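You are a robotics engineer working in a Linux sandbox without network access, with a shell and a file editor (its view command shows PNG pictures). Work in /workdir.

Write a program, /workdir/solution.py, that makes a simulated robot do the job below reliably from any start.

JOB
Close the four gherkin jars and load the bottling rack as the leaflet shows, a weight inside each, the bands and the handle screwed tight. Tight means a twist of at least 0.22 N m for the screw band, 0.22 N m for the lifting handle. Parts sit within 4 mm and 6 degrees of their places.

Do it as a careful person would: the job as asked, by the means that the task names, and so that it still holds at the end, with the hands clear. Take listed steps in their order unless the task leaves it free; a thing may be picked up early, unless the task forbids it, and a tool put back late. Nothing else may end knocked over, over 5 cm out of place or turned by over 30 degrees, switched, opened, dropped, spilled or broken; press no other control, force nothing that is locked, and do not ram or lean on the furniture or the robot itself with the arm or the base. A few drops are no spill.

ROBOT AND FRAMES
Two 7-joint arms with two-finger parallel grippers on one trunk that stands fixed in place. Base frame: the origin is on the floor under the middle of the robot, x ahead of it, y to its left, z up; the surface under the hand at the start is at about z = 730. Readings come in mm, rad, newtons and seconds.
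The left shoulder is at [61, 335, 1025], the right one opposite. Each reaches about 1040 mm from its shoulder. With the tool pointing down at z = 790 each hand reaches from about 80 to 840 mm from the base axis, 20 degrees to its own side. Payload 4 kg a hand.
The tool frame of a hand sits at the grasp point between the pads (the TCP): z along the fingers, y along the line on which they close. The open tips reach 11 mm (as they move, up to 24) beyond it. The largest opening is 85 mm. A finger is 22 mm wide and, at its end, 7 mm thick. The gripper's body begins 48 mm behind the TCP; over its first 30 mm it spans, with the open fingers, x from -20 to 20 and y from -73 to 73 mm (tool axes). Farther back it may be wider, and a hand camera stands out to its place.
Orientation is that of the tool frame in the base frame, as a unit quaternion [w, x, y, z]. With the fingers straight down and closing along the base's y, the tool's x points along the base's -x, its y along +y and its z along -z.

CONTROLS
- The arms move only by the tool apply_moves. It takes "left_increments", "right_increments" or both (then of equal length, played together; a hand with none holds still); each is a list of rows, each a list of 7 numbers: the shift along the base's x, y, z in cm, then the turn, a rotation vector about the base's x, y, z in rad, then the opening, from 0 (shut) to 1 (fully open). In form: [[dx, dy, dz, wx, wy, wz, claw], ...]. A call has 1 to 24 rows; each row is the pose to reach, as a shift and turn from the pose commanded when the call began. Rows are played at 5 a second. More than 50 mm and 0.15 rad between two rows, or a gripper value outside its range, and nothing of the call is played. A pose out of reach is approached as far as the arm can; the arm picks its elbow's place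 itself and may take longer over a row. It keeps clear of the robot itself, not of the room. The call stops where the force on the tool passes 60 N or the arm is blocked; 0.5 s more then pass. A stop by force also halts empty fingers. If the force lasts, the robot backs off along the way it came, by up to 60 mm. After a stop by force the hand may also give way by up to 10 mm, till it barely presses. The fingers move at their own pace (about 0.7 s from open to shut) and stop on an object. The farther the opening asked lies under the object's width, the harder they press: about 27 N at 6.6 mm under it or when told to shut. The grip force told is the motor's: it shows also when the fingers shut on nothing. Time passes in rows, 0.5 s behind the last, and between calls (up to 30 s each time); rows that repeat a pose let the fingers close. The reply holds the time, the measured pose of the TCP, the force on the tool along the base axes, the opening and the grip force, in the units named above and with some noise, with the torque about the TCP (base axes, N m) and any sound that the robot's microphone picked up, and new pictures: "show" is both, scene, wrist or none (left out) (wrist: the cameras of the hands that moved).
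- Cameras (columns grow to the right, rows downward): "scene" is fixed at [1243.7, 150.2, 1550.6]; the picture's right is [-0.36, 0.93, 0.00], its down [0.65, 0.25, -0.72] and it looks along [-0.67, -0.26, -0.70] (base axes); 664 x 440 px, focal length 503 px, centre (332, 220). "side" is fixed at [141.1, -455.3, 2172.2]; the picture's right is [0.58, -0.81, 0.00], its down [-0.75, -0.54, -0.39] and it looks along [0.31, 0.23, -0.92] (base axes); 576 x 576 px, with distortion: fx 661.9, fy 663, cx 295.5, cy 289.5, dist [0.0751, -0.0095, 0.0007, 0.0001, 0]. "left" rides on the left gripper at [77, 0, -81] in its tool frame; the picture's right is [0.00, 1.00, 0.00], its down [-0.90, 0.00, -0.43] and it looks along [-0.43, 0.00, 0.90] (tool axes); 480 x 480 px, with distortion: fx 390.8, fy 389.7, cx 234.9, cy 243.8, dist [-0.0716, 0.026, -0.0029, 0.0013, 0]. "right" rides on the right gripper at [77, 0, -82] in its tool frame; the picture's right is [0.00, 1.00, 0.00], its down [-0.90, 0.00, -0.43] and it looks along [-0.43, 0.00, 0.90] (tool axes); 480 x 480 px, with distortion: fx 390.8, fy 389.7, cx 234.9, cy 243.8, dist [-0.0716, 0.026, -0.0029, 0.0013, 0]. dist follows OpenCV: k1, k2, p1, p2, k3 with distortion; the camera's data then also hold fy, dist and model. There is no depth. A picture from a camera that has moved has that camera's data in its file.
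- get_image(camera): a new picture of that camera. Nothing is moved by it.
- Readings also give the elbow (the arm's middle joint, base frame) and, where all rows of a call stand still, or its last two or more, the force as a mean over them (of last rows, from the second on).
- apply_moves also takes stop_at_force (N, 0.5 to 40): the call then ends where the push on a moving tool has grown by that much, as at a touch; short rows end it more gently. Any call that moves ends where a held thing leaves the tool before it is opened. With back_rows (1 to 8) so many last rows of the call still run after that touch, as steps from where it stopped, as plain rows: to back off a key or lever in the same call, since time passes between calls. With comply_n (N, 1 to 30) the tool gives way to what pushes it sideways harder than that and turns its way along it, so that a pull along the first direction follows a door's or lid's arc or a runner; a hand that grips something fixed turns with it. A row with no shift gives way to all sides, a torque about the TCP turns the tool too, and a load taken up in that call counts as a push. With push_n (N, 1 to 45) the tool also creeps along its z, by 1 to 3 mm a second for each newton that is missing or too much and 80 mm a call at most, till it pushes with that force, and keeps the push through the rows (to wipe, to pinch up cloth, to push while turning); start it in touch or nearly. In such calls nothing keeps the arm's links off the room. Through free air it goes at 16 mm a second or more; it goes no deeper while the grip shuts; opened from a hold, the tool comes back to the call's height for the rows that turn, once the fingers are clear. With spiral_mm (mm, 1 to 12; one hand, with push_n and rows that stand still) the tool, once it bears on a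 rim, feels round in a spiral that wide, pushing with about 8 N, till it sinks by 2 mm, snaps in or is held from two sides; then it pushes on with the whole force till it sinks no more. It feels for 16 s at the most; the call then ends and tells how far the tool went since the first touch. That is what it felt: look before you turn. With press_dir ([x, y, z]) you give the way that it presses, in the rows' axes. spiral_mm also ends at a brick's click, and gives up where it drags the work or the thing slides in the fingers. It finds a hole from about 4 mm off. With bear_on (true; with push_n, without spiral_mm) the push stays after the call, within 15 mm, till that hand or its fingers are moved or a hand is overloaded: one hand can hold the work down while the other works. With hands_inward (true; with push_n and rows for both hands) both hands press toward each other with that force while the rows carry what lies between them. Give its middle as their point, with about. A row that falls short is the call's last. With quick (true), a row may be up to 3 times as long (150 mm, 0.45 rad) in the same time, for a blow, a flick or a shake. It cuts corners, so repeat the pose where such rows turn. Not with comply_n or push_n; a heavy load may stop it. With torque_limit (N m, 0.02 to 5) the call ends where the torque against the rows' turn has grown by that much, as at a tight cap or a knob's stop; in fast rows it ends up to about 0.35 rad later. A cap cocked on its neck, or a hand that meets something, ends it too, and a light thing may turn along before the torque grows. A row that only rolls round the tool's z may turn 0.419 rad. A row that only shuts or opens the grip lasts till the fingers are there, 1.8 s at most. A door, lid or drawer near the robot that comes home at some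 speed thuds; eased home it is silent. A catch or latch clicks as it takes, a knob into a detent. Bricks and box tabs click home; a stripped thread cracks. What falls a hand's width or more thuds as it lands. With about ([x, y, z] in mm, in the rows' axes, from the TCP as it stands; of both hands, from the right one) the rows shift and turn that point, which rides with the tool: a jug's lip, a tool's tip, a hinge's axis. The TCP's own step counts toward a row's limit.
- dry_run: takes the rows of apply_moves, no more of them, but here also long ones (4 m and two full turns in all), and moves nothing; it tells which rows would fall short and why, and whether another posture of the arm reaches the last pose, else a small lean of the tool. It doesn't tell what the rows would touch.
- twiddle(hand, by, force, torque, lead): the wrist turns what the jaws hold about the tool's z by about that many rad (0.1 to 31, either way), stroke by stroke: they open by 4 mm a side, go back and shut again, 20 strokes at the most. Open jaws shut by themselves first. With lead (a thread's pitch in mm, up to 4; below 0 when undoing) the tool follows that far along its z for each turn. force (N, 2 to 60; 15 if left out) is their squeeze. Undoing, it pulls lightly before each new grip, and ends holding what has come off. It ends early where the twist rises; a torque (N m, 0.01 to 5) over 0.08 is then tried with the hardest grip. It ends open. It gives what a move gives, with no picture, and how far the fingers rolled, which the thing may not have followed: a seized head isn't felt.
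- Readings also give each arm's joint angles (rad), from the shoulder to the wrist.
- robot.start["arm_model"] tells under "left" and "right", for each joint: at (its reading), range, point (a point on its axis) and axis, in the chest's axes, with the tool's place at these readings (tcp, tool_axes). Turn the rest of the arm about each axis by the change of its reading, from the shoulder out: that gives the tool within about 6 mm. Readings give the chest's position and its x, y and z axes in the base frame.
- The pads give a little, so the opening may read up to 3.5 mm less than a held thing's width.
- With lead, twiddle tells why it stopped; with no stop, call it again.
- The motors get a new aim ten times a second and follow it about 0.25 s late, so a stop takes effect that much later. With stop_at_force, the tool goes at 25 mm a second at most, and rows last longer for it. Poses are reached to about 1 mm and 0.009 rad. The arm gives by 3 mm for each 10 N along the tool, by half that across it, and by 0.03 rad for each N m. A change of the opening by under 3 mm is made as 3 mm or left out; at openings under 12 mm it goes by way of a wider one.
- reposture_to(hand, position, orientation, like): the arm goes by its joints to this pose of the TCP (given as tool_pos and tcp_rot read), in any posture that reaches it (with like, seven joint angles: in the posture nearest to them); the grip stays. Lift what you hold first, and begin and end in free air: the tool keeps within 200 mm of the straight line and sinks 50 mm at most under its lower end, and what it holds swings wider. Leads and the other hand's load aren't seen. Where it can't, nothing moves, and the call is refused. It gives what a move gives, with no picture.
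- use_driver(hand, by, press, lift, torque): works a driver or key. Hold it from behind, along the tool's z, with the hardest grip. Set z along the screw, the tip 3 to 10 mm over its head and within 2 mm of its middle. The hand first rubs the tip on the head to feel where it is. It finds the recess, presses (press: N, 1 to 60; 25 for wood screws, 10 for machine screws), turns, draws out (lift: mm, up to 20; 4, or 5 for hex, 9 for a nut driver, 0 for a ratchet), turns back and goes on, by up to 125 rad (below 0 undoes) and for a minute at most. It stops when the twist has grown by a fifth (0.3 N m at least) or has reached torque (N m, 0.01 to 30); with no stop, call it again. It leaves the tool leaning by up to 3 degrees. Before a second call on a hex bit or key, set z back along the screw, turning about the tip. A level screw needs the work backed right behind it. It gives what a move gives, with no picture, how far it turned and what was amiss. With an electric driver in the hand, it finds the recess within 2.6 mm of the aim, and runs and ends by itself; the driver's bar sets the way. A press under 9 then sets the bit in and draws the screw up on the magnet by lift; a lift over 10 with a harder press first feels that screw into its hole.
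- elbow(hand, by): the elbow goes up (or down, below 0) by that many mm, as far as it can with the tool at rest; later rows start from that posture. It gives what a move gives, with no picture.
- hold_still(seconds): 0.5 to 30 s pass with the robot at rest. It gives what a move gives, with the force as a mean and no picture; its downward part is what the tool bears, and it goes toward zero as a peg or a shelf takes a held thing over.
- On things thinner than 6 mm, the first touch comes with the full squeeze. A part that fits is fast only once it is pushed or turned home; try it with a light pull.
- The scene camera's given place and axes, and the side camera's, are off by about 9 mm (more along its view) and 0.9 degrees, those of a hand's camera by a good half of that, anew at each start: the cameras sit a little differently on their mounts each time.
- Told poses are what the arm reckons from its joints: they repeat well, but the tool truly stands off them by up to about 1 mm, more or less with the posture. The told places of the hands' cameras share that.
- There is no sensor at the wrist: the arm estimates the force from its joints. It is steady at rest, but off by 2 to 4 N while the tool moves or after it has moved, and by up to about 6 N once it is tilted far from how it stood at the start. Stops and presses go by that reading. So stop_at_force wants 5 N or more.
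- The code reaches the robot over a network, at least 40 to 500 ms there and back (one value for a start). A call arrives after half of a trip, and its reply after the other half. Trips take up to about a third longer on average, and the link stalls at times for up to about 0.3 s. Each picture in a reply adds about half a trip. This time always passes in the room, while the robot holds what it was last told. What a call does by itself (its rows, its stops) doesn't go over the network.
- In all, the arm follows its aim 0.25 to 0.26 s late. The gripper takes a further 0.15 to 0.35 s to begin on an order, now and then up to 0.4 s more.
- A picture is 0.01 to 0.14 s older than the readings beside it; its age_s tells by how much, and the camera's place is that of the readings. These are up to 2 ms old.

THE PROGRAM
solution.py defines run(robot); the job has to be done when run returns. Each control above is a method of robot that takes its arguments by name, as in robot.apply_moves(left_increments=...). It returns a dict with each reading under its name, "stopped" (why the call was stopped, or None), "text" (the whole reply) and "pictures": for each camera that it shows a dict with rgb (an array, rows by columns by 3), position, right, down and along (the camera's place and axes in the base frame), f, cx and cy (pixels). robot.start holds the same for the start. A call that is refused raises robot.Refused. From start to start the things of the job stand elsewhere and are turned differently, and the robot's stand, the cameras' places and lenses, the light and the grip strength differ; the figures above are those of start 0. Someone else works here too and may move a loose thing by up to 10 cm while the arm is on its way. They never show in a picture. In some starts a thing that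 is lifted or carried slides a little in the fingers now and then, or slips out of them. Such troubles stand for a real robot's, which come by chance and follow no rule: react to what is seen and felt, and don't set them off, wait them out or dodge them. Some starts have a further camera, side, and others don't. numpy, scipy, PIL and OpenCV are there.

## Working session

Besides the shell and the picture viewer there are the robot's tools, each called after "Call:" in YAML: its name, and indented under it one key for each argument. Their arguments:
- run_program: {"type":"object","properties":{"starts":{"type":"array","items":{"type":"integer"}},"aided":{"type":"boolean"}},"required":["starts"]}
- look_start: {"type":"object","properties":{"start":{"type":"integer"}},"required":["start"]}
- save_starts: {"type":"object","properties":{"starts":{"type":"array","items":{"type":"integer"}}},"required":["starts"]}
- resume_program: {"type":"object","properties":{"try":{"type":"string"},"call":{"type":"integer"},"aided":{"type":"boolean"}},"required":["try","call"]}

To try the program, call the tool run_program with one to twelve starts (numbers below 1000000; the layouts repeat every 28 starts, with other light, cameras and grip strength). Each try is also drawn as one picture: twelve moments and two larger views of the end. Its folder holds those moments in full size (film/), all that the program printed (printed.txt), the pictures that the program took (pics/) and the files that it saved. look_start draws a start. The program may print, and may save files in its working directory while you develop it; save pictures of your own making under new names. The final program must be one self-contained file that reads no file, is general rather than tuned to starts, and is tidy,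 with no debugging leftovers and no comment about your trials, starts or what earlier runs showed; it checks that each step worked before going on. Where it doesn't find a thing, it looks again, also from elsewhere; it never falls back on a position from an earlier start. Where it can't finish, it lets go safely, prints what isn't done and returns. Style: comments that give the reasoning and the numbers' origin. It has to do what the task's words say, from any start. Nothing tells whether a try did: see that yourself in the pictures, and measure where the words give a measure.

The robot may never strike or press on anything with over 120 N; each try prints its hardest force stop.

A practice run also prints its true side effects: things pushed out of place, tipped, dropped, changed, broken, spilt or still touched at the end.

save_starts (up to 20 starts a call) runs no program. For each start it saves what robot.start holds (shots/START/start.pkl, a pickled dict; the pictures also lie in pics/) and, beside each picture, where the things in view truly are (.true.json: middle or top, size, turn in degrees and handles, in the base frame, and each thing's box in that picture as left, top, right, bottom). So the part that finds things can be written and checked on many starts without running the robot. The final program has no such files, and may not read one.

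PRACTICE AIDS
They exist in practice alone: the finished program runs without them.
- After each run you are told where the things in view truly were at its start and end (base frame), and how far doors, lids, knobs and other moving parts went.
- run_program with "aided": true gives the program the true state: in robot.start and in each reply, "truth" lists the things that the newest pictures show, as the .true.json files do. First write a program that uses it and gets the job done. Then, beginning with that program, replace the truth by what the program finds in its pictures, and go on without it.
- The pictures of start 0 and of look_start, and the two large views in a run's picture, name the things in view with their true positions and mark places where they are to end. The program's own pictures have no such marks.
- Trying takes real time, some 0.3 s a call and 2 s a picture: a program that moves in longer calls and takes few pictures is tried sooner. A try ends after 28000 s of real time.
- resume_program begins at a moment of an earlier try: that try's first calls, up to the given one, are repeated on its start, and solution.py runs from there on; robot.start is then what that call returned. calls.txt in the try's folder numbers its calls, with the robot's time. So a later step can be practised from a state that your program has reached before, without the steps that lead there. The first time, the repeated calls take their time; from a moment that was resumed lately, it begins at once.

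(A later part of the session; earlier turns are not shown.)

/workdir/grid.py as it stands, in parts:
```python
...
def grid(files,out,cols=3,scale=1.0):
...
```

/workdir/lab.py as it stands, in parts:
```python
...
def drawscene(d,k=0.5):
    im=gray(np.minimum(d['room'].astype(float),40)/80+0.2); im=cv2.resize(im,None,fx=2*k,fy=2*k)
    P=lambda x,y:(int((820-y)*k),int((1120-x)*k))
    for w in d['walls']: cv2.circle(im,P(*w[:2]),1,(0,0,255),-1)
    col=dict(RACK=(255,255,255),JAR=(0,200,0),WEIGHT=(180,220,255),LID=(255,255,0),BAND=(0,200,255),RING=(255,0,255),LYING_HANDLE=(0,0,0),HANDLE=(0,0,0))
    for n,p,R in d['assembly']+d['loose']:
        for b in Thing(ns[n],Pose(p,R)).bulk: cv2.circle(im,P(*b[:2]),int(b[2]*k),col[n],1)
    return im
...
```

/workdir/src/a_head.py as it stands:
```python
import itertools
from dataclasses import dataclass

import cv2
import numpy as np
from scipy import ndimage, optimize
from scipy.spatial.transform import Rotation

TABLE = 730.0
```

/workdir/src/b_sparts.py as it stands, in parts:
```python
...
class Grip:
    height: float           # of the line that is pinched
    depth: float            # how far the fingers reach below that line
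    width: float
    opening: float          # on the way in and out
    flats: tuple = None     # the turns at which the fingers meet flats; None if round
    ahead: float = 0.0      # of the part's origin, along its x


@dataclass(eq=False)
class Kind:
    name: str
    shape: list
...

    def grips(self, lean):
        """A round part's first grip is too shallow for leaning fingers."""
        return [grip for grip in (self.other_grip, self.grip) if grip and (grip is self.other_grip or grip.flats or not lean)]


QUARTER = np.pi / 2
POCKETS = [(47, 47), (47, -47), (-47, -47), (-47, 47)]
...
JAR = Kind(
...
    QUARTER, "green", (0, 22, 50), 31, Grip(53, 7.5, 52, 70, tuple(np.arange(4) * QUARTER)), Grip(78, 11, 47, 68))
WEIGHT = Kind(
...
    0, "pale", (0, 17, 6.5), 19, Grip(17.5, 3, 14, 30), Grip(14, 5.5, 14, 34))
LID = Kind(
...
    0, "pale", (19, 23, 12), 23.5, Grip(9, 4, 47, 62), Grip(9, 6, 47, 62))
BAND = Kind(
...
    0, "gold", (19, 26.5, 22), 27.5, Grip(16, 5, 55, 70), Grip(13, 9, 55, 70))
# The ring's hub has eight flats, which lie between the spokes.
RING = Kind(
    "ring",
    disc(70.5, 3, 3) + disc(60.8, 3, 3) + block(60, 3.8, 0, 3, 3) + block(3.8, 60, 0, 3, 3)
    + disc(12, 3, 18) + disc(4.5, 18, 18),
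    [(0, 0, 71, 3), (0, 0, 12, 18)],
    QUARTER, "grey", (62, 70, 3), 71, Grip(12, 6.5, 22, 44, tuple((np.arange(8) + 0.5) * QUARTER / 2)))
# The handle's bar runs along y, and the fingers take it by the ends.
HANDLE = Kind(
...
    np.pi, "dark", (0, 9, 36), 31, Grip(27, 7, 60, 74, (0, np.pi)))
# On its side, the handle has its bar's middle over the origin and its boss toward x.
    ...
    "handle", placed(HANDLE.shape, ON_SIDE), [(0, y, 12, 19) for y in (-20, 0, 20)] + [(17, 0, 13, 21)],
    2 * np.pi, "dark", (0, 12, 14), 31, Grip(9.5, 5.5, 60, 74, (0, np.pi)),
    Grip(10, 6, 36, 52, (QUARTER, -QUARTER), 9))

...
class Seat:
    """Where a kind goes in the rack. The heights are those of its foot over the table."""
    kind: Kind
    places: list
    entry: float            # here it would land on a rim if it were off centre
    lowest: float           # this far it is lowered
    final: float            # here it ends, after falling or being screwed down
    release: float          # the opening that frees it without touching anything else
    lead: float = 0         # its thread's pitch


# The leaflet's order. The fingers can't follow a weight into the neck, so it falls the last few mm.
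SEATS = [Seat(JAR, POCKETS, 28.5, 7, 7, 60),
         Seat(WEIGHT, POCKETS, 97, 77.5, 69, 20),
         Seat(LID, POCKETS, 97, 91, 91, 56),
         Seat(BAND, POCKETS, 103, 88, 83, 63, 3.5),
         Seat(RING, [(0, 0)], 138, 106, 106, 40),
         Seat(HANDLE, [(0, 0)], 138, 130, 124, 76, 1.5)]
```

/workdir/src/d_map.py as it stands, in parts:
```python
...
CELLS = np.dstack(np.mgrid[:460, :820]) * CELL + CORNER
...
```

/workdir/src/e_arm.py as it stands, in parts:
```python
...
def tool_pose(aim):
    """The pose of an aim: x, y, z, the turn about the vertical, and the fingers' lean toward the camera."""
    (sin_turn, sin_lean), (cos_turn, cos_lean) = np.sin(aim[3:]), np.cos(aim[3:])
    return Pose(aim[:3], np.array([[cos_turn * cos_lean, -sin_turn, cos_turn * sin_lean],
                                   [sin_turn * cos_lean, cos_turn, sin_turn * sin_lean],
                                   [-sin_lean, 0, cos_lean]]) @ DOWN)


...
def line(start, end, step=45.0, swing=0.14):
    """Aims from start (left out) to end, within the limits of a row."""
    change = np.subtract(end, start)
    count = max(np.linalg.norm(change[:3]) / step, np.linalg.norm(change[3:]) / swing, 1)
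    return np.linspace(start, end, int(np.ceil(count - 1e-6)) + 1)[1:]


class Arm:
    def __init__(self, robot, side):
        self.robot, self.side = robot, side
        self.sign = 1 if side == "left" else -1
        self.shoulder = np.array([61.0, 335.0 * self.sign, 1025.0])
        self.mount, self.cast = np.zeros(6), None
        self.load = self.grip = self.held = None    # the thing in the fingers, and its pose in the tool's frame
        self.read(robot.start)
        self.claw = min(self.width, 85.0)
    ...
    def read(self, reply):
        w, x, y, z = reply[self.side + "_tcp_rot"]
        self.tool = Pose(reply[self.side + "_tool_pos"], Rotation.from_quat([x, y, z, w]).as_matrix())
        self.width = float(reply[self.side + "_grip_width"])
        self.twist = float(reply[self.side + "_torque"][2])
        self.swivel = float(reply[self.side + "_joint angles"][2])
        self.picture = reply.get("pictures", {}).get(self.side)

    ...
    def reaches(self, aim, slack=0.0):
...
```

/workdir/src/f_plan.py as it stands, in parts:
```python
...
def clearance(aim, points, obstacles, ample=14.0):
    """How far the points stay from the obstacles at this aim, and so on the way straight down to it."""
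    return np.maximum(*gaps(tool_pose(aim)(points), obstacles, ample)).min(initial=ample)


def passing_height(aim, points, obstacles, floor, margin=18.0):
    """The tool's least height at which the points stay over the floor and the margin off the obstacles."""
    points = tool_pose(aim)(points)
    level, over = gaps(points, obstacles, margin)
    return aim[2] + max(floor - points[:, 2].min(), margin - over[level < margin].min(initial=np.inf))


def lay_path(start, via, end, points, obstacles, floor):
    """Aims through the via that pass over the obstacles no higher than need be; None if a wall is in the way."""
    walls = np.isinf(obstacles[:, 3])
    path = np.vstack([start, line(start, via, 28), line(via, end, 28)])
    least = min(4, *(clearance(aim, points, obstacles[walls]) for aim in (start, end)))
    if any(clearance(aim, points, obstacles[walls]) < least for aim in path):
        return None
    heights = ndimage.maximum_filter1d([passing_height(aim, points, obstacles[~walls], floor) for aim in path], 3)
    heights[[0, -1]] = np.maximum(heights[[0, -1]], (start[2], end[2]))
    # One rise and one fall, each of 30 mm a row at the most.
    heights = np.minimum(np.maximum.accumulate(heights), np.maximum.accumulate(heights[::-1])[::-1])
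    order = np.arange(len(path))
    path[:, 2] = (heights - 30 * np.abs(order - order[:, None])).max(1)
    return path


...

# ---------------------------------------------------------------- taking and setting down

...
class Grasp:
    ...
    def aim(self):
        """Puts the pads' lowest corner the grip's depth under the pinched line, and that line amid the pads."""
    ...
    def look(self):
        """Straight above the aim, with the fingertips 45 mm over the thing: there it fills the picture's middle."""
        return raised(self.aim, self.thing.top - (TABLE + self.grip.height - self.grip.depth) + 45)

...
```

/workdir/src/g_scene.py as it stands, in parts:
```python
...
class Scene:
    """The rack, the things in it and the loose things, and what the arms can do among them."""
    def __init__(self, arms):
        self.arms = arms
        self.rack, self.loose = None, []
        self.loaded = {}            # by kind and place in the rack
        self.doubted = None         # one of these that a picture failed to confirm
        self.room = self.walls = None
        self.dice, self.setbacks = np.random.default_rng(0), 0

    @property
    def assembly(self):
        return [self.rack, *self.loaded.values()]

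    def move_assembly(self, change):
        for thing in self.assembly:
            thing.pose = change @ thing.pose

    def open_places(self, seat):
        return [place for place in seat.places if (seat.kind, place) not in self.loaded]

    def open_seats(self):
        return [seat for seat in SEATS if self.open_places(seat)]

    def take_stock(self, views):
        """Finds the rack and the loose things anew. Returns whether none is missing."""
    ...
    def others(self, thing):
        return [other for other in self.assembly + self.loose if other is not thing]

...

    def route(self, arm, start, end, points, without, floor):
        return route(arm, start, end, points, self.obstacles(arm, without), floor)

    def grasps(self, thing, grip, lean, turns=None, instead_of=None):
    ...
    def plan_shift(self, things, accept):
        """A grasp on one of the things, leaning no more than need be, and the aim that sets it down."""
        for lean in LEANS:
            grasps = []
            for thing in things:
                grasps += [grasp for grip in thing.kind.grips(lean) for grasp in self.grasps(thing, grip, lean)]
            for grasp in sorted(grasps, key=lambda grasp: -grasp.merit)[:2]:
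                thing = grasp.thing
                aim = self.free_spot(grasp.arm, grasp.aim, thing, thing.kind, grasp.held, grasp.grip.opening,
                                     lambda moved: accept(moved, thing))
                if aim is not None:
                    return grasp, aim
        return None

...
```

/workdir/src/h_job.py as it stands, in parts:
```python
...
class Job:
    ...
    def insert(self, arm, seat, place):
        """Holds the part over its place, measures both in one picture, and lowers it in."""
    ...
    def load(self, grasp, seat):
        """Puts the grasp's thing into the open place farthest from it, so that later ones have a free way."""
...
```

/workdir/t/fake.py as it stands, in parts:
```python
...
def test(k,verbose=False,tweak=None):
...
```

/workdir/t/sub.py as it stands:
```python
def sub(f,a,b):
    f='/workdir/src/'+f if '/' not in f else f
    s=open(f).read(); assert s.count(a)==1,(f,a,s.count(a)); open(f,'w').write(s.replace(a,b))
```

View /tmp/g.png

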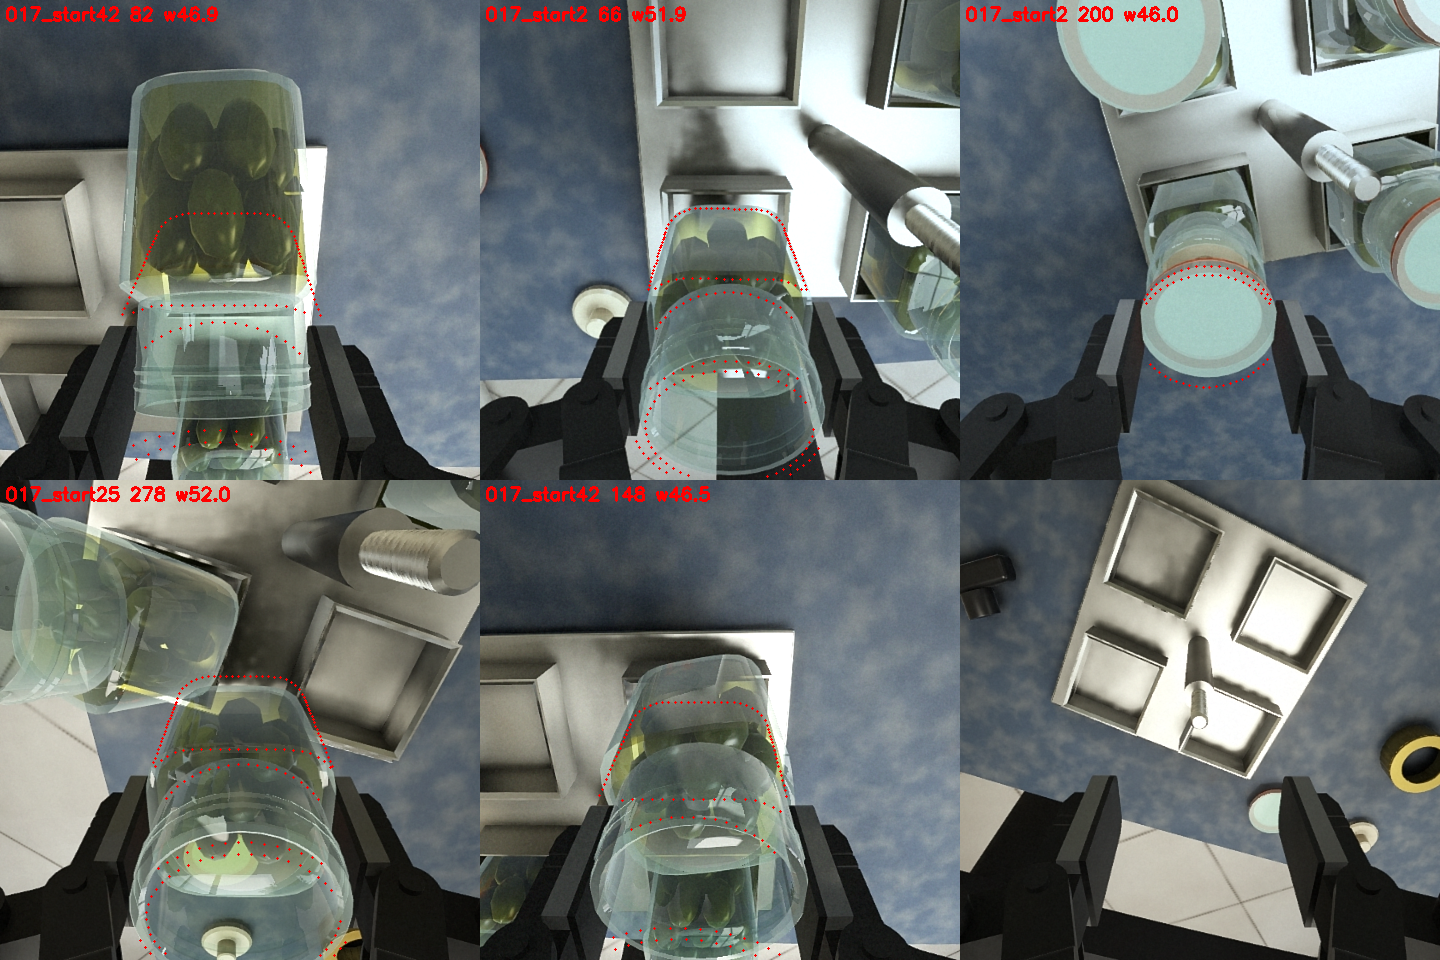

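```bash
cd /workdir; cp -r src /tmp/src_v1; python3 - <<'E'
import sys; sys.path.insert(0,'t')
from sub import sub
f='b_sparts.py'
sub(f,'Grip(53, 7.5, 52, 70, tuple(np.arange(4) * QUARTER)), Grip(78, 11, 47, 68))','Grip(44, 14, 52, 70, tuple(np.arange(4) * QUARTER)), Grip(78, 14, 47, 68))')
sub(f,'19, Grip(17.5, 3, 14, 30), Grip(14, 5.5, 14, 34))','19, Grip(15, 7, 14, 32))')
sub(f,'23.5, Grip(9, 4, 47, 62), Grip(9, 6, 47, 62))','23.5, Grip(9, 7, 47, 62))')
sub(f,'27.5, Grip(16, 5, 55, 70), Grip(13, 9, 55, 70))','27.5, Grip(14, 10, 55, 70))')
sub(f,'Grip(12, 6.5, 22, 44,','Grip(12, 7, 22, 44,')
sub(f,'Grip(27, 7, 60, 74, (0, np.pi))','Grip(27, 15, 60, 74, (0, np.pi))')
sub(f,'Grip(9.5, 5.5, 60, 74, (0, np.pi))','Grip(10.5, 7.5, 60, 74, (0, np.pi))')
sub(f,'Grip(10, 6, 36, 52,','Grip(10.5, 7.5, 36, 52,')
sub(f,'''    def grips(self, lean):
        """A round part's first grip is too shallow for leaning fingers."""
        return [grip for grip in (self.other_grip, self.grip) if grip and (grip is self.other_grip or grip.flats or not lean)]
''','''    @property
    def grips(self):
        return [grip for grip in (self.grip, self.other_grip) if grip]

    @property
    def height(self):
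        return max(top for _, _, _, top in self.bulk)
''')
sub(f,'''    lead: float = 0         # its thread's pitch
''','''    press: float = 4        # it is sent this much farther, so as to touch down for sure
    lead: float = 0         # its thread's pitch
''')
sub(f,'''# The leaflet's order. The fingers can't follow a weight into the neck, so it falls the last few mm.
SEATS = [Seat(JAR, POCKETS, 28.5, 7, 7, 60),
         Seat(WEIGHT, POCKETS, 97, 77.5, 69, 20),
         Seat(LID, POCKETS, 97, 91, 91, 56),
         Seat(BAND, POCKETS, 103, 88, 83, 63, 3.5),
         Seat(RING, [(0, 0)], 138, 106, 106, 40),
         Seat(HANDLE, [(0, 0)], 138, 130, 124, 76, 1.5)]''','''# The leaflet's order. The neck stops the fingers, so a weight and a lid slide the last bit down it alone.
SEATS = [Seat(JAR, POCKETS, 28.5, 7, 7, 60),
         Seat(WEIGHT, POCKETS, 97, 83.5, 69, 20, press=0),
         Seat(LID, POCKETS, 97, 93.5, 91, 56, press=0),
         Seat(BAND, POCKETS, 103, 88, 83, 63, lead=3.5),
         Seat(RING, [(0, 0)], 138, 106, 106, 40),
         Seat(HANDLE, [(0, 0)], 138, 130, 124, 76, lead=1.5)]''')
sub(f,'''    ahead: float = 0.0      # of the part's origin, along its x
''','''    ahead: float = 0.0      # of the part's origin, along its x

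    @property
    def tips(self):
        return self.height - self.depth
''')
sub('g_scene.py','thing.kind.grips(lean)','thing.kind.grips')
sub('f_plan.py','self.thing.top - (TABLE + self.grip.height - self.grip.depth) + 45','self.thing.kind.height - self.grip.tips + 45')

s=open('src/f_plan.py').read()
a=s.index('def lay_path('); b=s.index('# ---------------------------------------------------------------- taking and setting')
s=s[:a]+'''def cheapest_track(cells, costs, start, end):
    """The way over a grid of cells with the least sum of cost times length, rounded off at its corners."""
    numbers = np.arange(costs.size).reshape(costs.shape)
    pairs = ((numbers[1:], numbers[:-1]), (numbers[:, 1:], numbers[:, :-1]),
             (numbers[1:, 1:], numbers[:-1, :-1]), (numbers[1:, :-1], numbers[:-1, 1:]))
    here, there = (np.concatenate([side.ravel() for side in sides]) for sides in zip(*pairs))
    cells, costs = cells.reshape(-1, 2), costs.ravel()
    weights = (costs[here] + costs[there]) * np.linalg.norm(cells[here] - cells[there], axis=1)
    first, last = (np.argmin(np.linalg.norm(cells - aim[:2], axis=1)) for aim in (start, end))
    _, onward = sparse.csgraph.dijkstra(sparse.csr_matrix((weights, (here, there)), shape=(len(costs),) * 2),
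                                        directed=False, indices=last, return_predecessors=True)
    track = [first]
    while track[-1] != last:
        track.append(onward[track[-1]])
    return np.vstack([start[:2], ndimage.gaussian_filter1d(cells[track], 1.2, axis=0, mode="nearest")[1:-1], end[:2]])


def lay_path(arm, start, end, track, turning, points, obstacles, floor):
    """Aims along the track that pass over the obstacles no higher than need be; None if that can't be done.

    The hand does its turning between the two shares of the way that `turning` gives.
    """
    along = np.r_[0, np.cumsum(np.linalg.norm(np.diff(track, axis=0), axis=1) + 1e-6)]
    shares = np.linspace(0, 1, int(along[-1] // 30) + 2)
    corners = start + np.interp(shares, turning, (0, 1))[:, None] * (end - start)
    corners[:, :2] = np.transpose([np.interp(shares * along[-1], along, values) for values in track.T])
    path = through([np.r_[corner[:2], TABLE, corner[3:]] for corner in [start, *corners]])
    walls = np.isinf(obstacles[:, 3])
    least = min(4, *(clearance(aim, points, obstacles[walls]) for aim in (start, end)))
    if any(clearance(aim, points, obstacles[walls]) < least - 0.1 for aim in path):
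        return None
    # The arm lags and cuts corners, so each height holds for a row before and after as well.
    heights = ndimage.maximum_filter1d([passing_height(aim, points, obstacles[~walls], floor) for aim in path], 3)
    heights[[0, -1]] = np.maximum(heights[[0, -1]], (start[2], end[2]))
    order = np.arange(len(path))
    path[:, 2] = (heights - 32 * np.abs(order - order[:, None])).max(1)
    return through([start, *path, end]) if all(arm.reaches(aim, slack=14) for aim in path[2:]) else None


'''+s[b:]
open('src/f_plan.py','w').write(s)
sub('a_head.py','from scipy import ndimage, optimize','from scipy import ndimage, optimize, sparse')
sub('a_head.py','from scipy.spatial','from scipy.sparse.csgraph import dijkstra\nfrom scipy.spatial')
sub('f_plan.py','''sparse.csgraph.dijkstra(sparse.csr_matrix((weights, (here, there)), shape=(len(costs),) * 2),
                                        directed''','''dijkstra(sparse.csr_matrix((weights, (here, there)), shape=(len(costs),) * 2),
                         directed''')
sub('e_arm.py','''class Arm:''','''def through(corners):
    """Aims from the first corner (left out) through all the others."""
    return np.vstack([line(a, b) for a, b in zip(corners, corners[1:])])


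class Arm:''')
sub('g_scene.py','''    def route(self, arm, start, end, points, without, floor):
        return route(arm, start, end, points, self.obstacles(arm, without), floor)
''','''    def route(self, arm, start, end, points, load, floor):
        """Aims that lead up, across and down to the end; None if there is no way.

        What slips out close over the open table comes to no harm. So a load goes round
        things rather than over them, and keeps away from the table's edge.
        """
        obstacles = self.obstacles(arm, load)
        cells, room = CELLS[::8, ::8], self.room[::8, ::8]
        rise = np.zeros(room.shape)
        for x, y, radius, top in obstacles[obstacles[:, 2] > 0]:
            gap, over = np.hypot(cells[..., 0] - x, cells[..., 1] - y) - radius, min(top, TABLE + 600) + 18 - floor
            # The fingers' links spread 65 mm to each side, 35 mm over the tips.
            rise = np.max([rise, over * (gap < (load.kind.radius if load else 0) + 24), (over - 35) * (gap < 80)], 0)
        span = np.linalg.norm(cells - arm.shoulder[:2], axis=2)
        strain = np.maximum(span - 660, 0) + np.maximum(360 - span, 0)
        costs = 1 + (rise / 30) ** 2 + (strain / 20) ** 2 + (np.maximum(90 - room, 0) / 20) ** 2
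        # Close to a wall or at full stretch, the hand may have to do its turning early or late.
        for track in cheapest_track(cells, costs, start, end), np.array([start[:2], end[:2]]):
            for turning in (0, 1), (0, 0.4), (0.6, 1):
                path = lay_path(arm, start, end, track, turning, points, obstacles, floor)
                if path is not None:
                    return path
        return None
''')
E
python3 t/t3.py 1 2 3 7 12 14 17 23 25 6 9 13 2>&1 | cut -c1-200; cat > t/routes.py <<'E'
import sys; sys.path.insert(0,'t')
from fake import *
old=Scene.route; ims=[]
for k in map(int,sys.argv[1:]):
    paths=[]
    def r(s,arm,start,end,points,load,floor):
        p=old(s,arm,start,end,points,load,floor)
        if arm.load is not None and p is not None: paths.append([(tool_pose(a)@arm.held).p for a in p])
        return p
    Scene.route=r; job=test(k)
    im=drawscene(pickle.load(open(f'scenes/{k}.pkl','rb')),.7)
    for P in paths:
        for a,b in zip(P,P[1:]):
            h=np.clip((max(a[2],b[2])-745)/100,0,1); cv2.line(im,*[(int((820-q[1])*.7),int((1120-q[0])*.7)) for q in (a,b)],(int(255*(1-h)),60,int(255*h)),1)
    ims.append(im[80:620,150:1050])
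grid.grid(ims,'/tmp/g.png',2,.8)
E
python3 t/routes.py 7 25 2 14 >/dev/null
```

```text
Traceback (most recent call last):
  File "/workdir/t/t3.py", line 3, in <module>
    old=ns['route']
        ~~^^^^^^^^^
KeyError: 'route'
```

View /tmp/g.png

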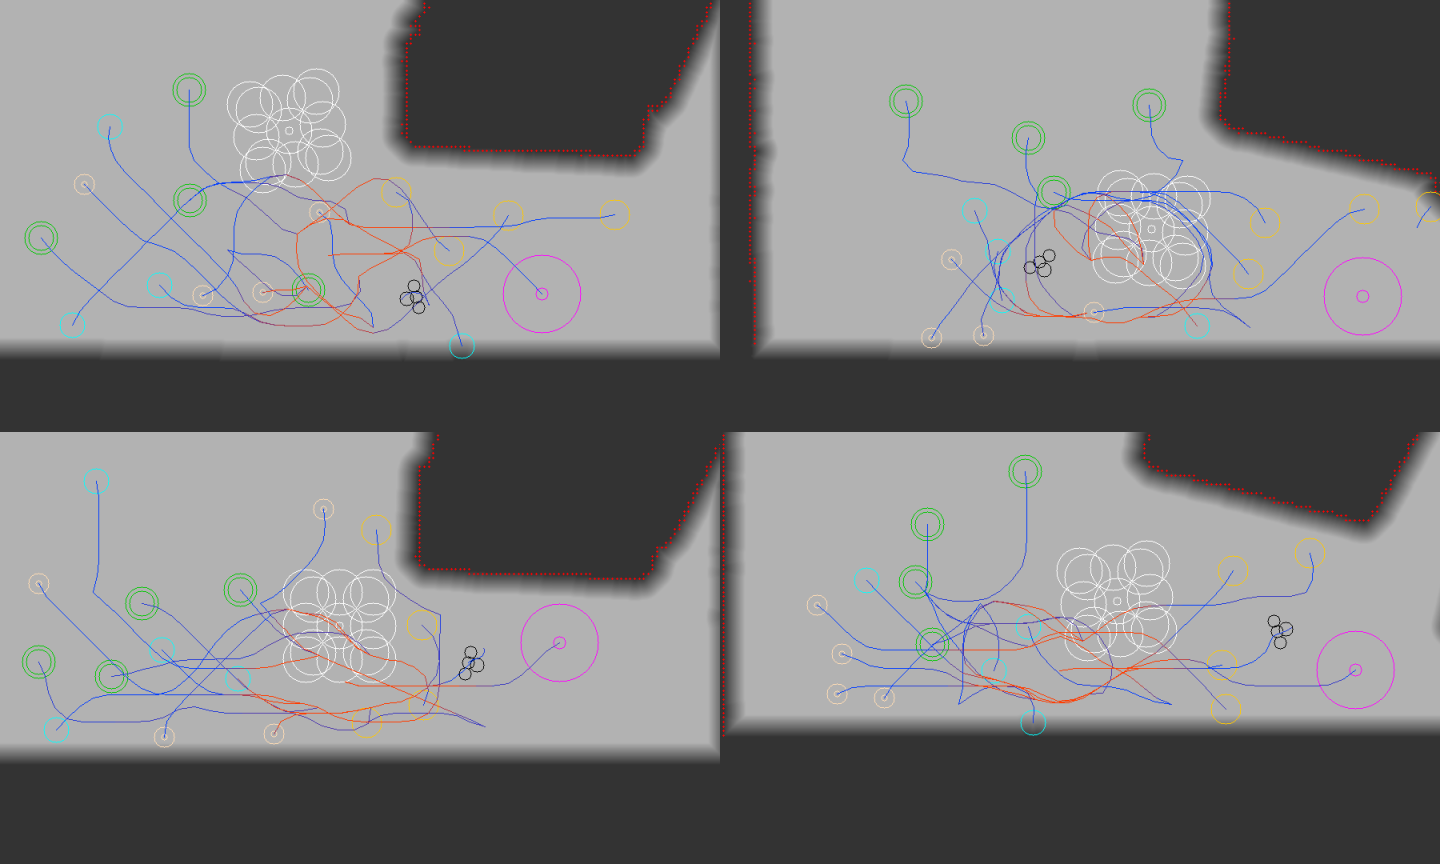

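```bash
cd /workdir && wc -l src/*.py && cat src/a_head.py src/b_sparts.py
```

```text
   10 src/a_head.py
  133 src/b_shapes.py
  126 src/b_sparts.py
  114 src/c_view.py
   61 src/d_calibrate.py
   72 src/d_fit.py
   96 src/d_map.py
  136 src/e_arm.py
  130 src/f_plan.py
  176 src/g_scene.py
  448 src/h_job.py
   31 src/z_dev.py
 1533 total
import itertools
from dataclasses import dataclass

import cv2
import numpy as np
from scipy import ndimage, optimize, sparse
from scipy.sparse.csgraph import dijkstra
from scipy.spatial.transform import Rotation

TABLE = 730.0


# ---------------------------------------------------------------- the parts
# Sizes are in mm, measured in close pictures; heights count from a part's own foot.
# A shape follows the outline that a camera sees, which lies a little inside rounded edges.

@dataclass(frozen=True)
class Grip:
    height: float           # of the line that is pinched
    depth: float            # how far the fingers reach below that line
    width: float
    opening: float          # on the way in and out
    flats: tuple = None     # the turns at which the fingers meet flats; None if round
    ahead: float = 0.0      # of the part's origin, along its x

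    @property
    def tips(self):
        return self.height - self.depth


@dataclass(eq=False)
class Kind:
    name: str
    shape: list
    bulk: list              # upright cylinders that hold it: x, y, radius, top
    period: float           # the turn after which it looks the same; 0 if round
    colour: str
    patch: tuple            # a ring of that colour: inner and outer radius, height
    radius: float           # beyond this the table shows
    grip: Grip
    other_grip: Grip = None     # for fetching it, where the first doesn't get at it

    @property
    def grips(self):
        return [grip for grip in (self.grip, self.other_grip) if grip]

    @property
    def height(self):
        return max(top for _, _, _, top in self.bulk)


QUARTER = np.pi / 2
POCKETS = [(47, 47), (47, -47), (-47, -47), (-47, 47)]
RACK = Kind(
    "rack",
    block(90, 90, 0, 0, 6.5) + disc(8, 6.5, 106) + disc(4, 106, 138)
    + [part for at in POCKETS
       for part in block(29.75, 29.75, 0, 6.5, 28.5, at) + block(27.5, 27.5, 0, 28.5, 28.5, at)],
    [(0, 0, 8, 138)] + [(*at, 42, 28.5) for at in POCKETS] + [(x, y, 42, 7) for x in (-60, 0, 60) for y in (-60, 0, 60)],
    QUARTER, "any", (0, 86, 15), 127, Grip(92, 13, 16, 50))
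JAR = Kind(
    "jar", block(26, 26, 14.5, 3, 59) + disc(23.5, 62, 89.5) + disc(20.6, 89.5, 89.5), [(0, 0, 31, 62), (0, 0, 24, 90)],
    QUARTER, "green", (0, 22, 50), 31, Grip(44, 14, 52, 70, tuple(np.arange(4) * QUARTER)), Grip(78, 14, 47, 68))
WEIGHT = Kind(
    "weight", disc(19, 2.5, 6.5) + disc(6.3, 6.5, 20), [(0, 0, 19, 6.5), (0, 0, 7, 20)],
    0, "pale", (0, 17, 6.5), 19, Grip(15, 7, 14, 32))
LID = Kind(
    "lid", disc(23.3, 6.5, 12), [(0, 0, 23.5, 12)],
    0, "pale", (19, 23, 12), 23.5, Grip(9, 7, 47, 62))
BAND = Kind(
    "band", disc(27, 0.5, 22) + disc(17.7, 22, 22), [(0, 0, 27.5, 22)],
    0, "gold", (19, 26.5, 22), 27.5, Grip(14, 10, 55, 70))
# The ring's hub has eight flats, which lie between the spokes.
RING = Kind(
    "ring",
    disc(70.5, 3, 3) + disc(60.8, 3, 3) + block(60, 3.8, 0, 3, 3) + block(3.8, 60, 0, 3, 3)
    + disc(12, 3, 18) + disc(4.5, 18, 18),
    [(0, 0, 71, 3), (0, 0, 12, 18)],
    QUARTER, "grey", (62, 70, 3), 71, Grip(12, 7, 22, 44, tuple((np.arange(8) + 0.5) * QUARTER / 2)))
# The handle's bar runs along y, and the fingers take it by the ends.
HANDLE = Kind(
    "handle", disc(10.5, 1, 19) + block(7.3, 29, 3, 19, 35), [(0, y, 12, 36) for y in (-20, 0, 20)],
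    np.pi, "dark", (0, 9, 36), 31, Grip(27, 15, 60, 74, (0, np.pi)))
# On its side, the handle has its bar's middle over the origin and its boss toward x.
ON_SIDE = Pose([27, 0, 10.5], turn(1, -QUARTER))
LYING_HANDLE = Kind(
    "handle", placed(HANDLE.shape, ON_SIDE), [(0, y, 12, 19) for y in (-20, 0, 20)] + [(17, 0, 13, 21)],
    2 * np.pi, "dark", (0, 12, 14), 31, Grip(10.5, 7.5, 60, 74, (0, np.pi)),
    Grip(10.5, 7.5, 36, 52, (QUARTER, -QUARTER), 9))


@dataclass(eq=False)
class Thing:
    kind: Kind
    pose: Pose

    @property
    def shape(self):
        return placed(self.kind.shape, self.pose)

    @property
    def top(self):
        return self.bulk[:, 3].max()

    @property
    def bulk(self):
        """Its cylinders in the base frame."""
        own = np.array(self.kind.bulk, float)
        tops = self.pose(own[:, [0, 1, 3]])
        return np.c_[tops[:, :2], own[:, 2], tops[:, 2]]


def shape_of(things):
    return [part for thing in things for part in thing.shape]


@dataclass(frozen=True)
class Seat:
    """Where a kind goes in the rack. The heights are those of its foot over the table."""
    kind: Kind
    places: list
    entry: float            # here it would land on a rim if it were off centre
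    lowest: float           # this far it is lowered
    final: float            # here it ends, after falling or being screwed down
    release: float          # the opening that frees it without touching anything else
    press: float = 4        # it is sent this much farther, so as to touch down for sure
    lead: float = 0         # its thread's pitch


# The leaflet's order. The neck stops the fingers, so a weight and a lid slide the last bit down it alone.
SEATS = [Seat(JAR, POCKETS, 28.5, 7, 7, 60),
         Seat(WEIGHT, POCKETS, 97, 83.5, 69, 20, press=0),
         Seat(LID, POCKETS, 97, 93.5, 91, 56, press=0),
         Seat(BAND, POCKETS, 103, 88, 83, 63, lead=3.5),
         Seat(RING, [(0, 0)], 138, 106, 106, 40),
         Seat(HANDLE, [(0, 0)], 138, 130, 124, 76, lead=1.5)]
```

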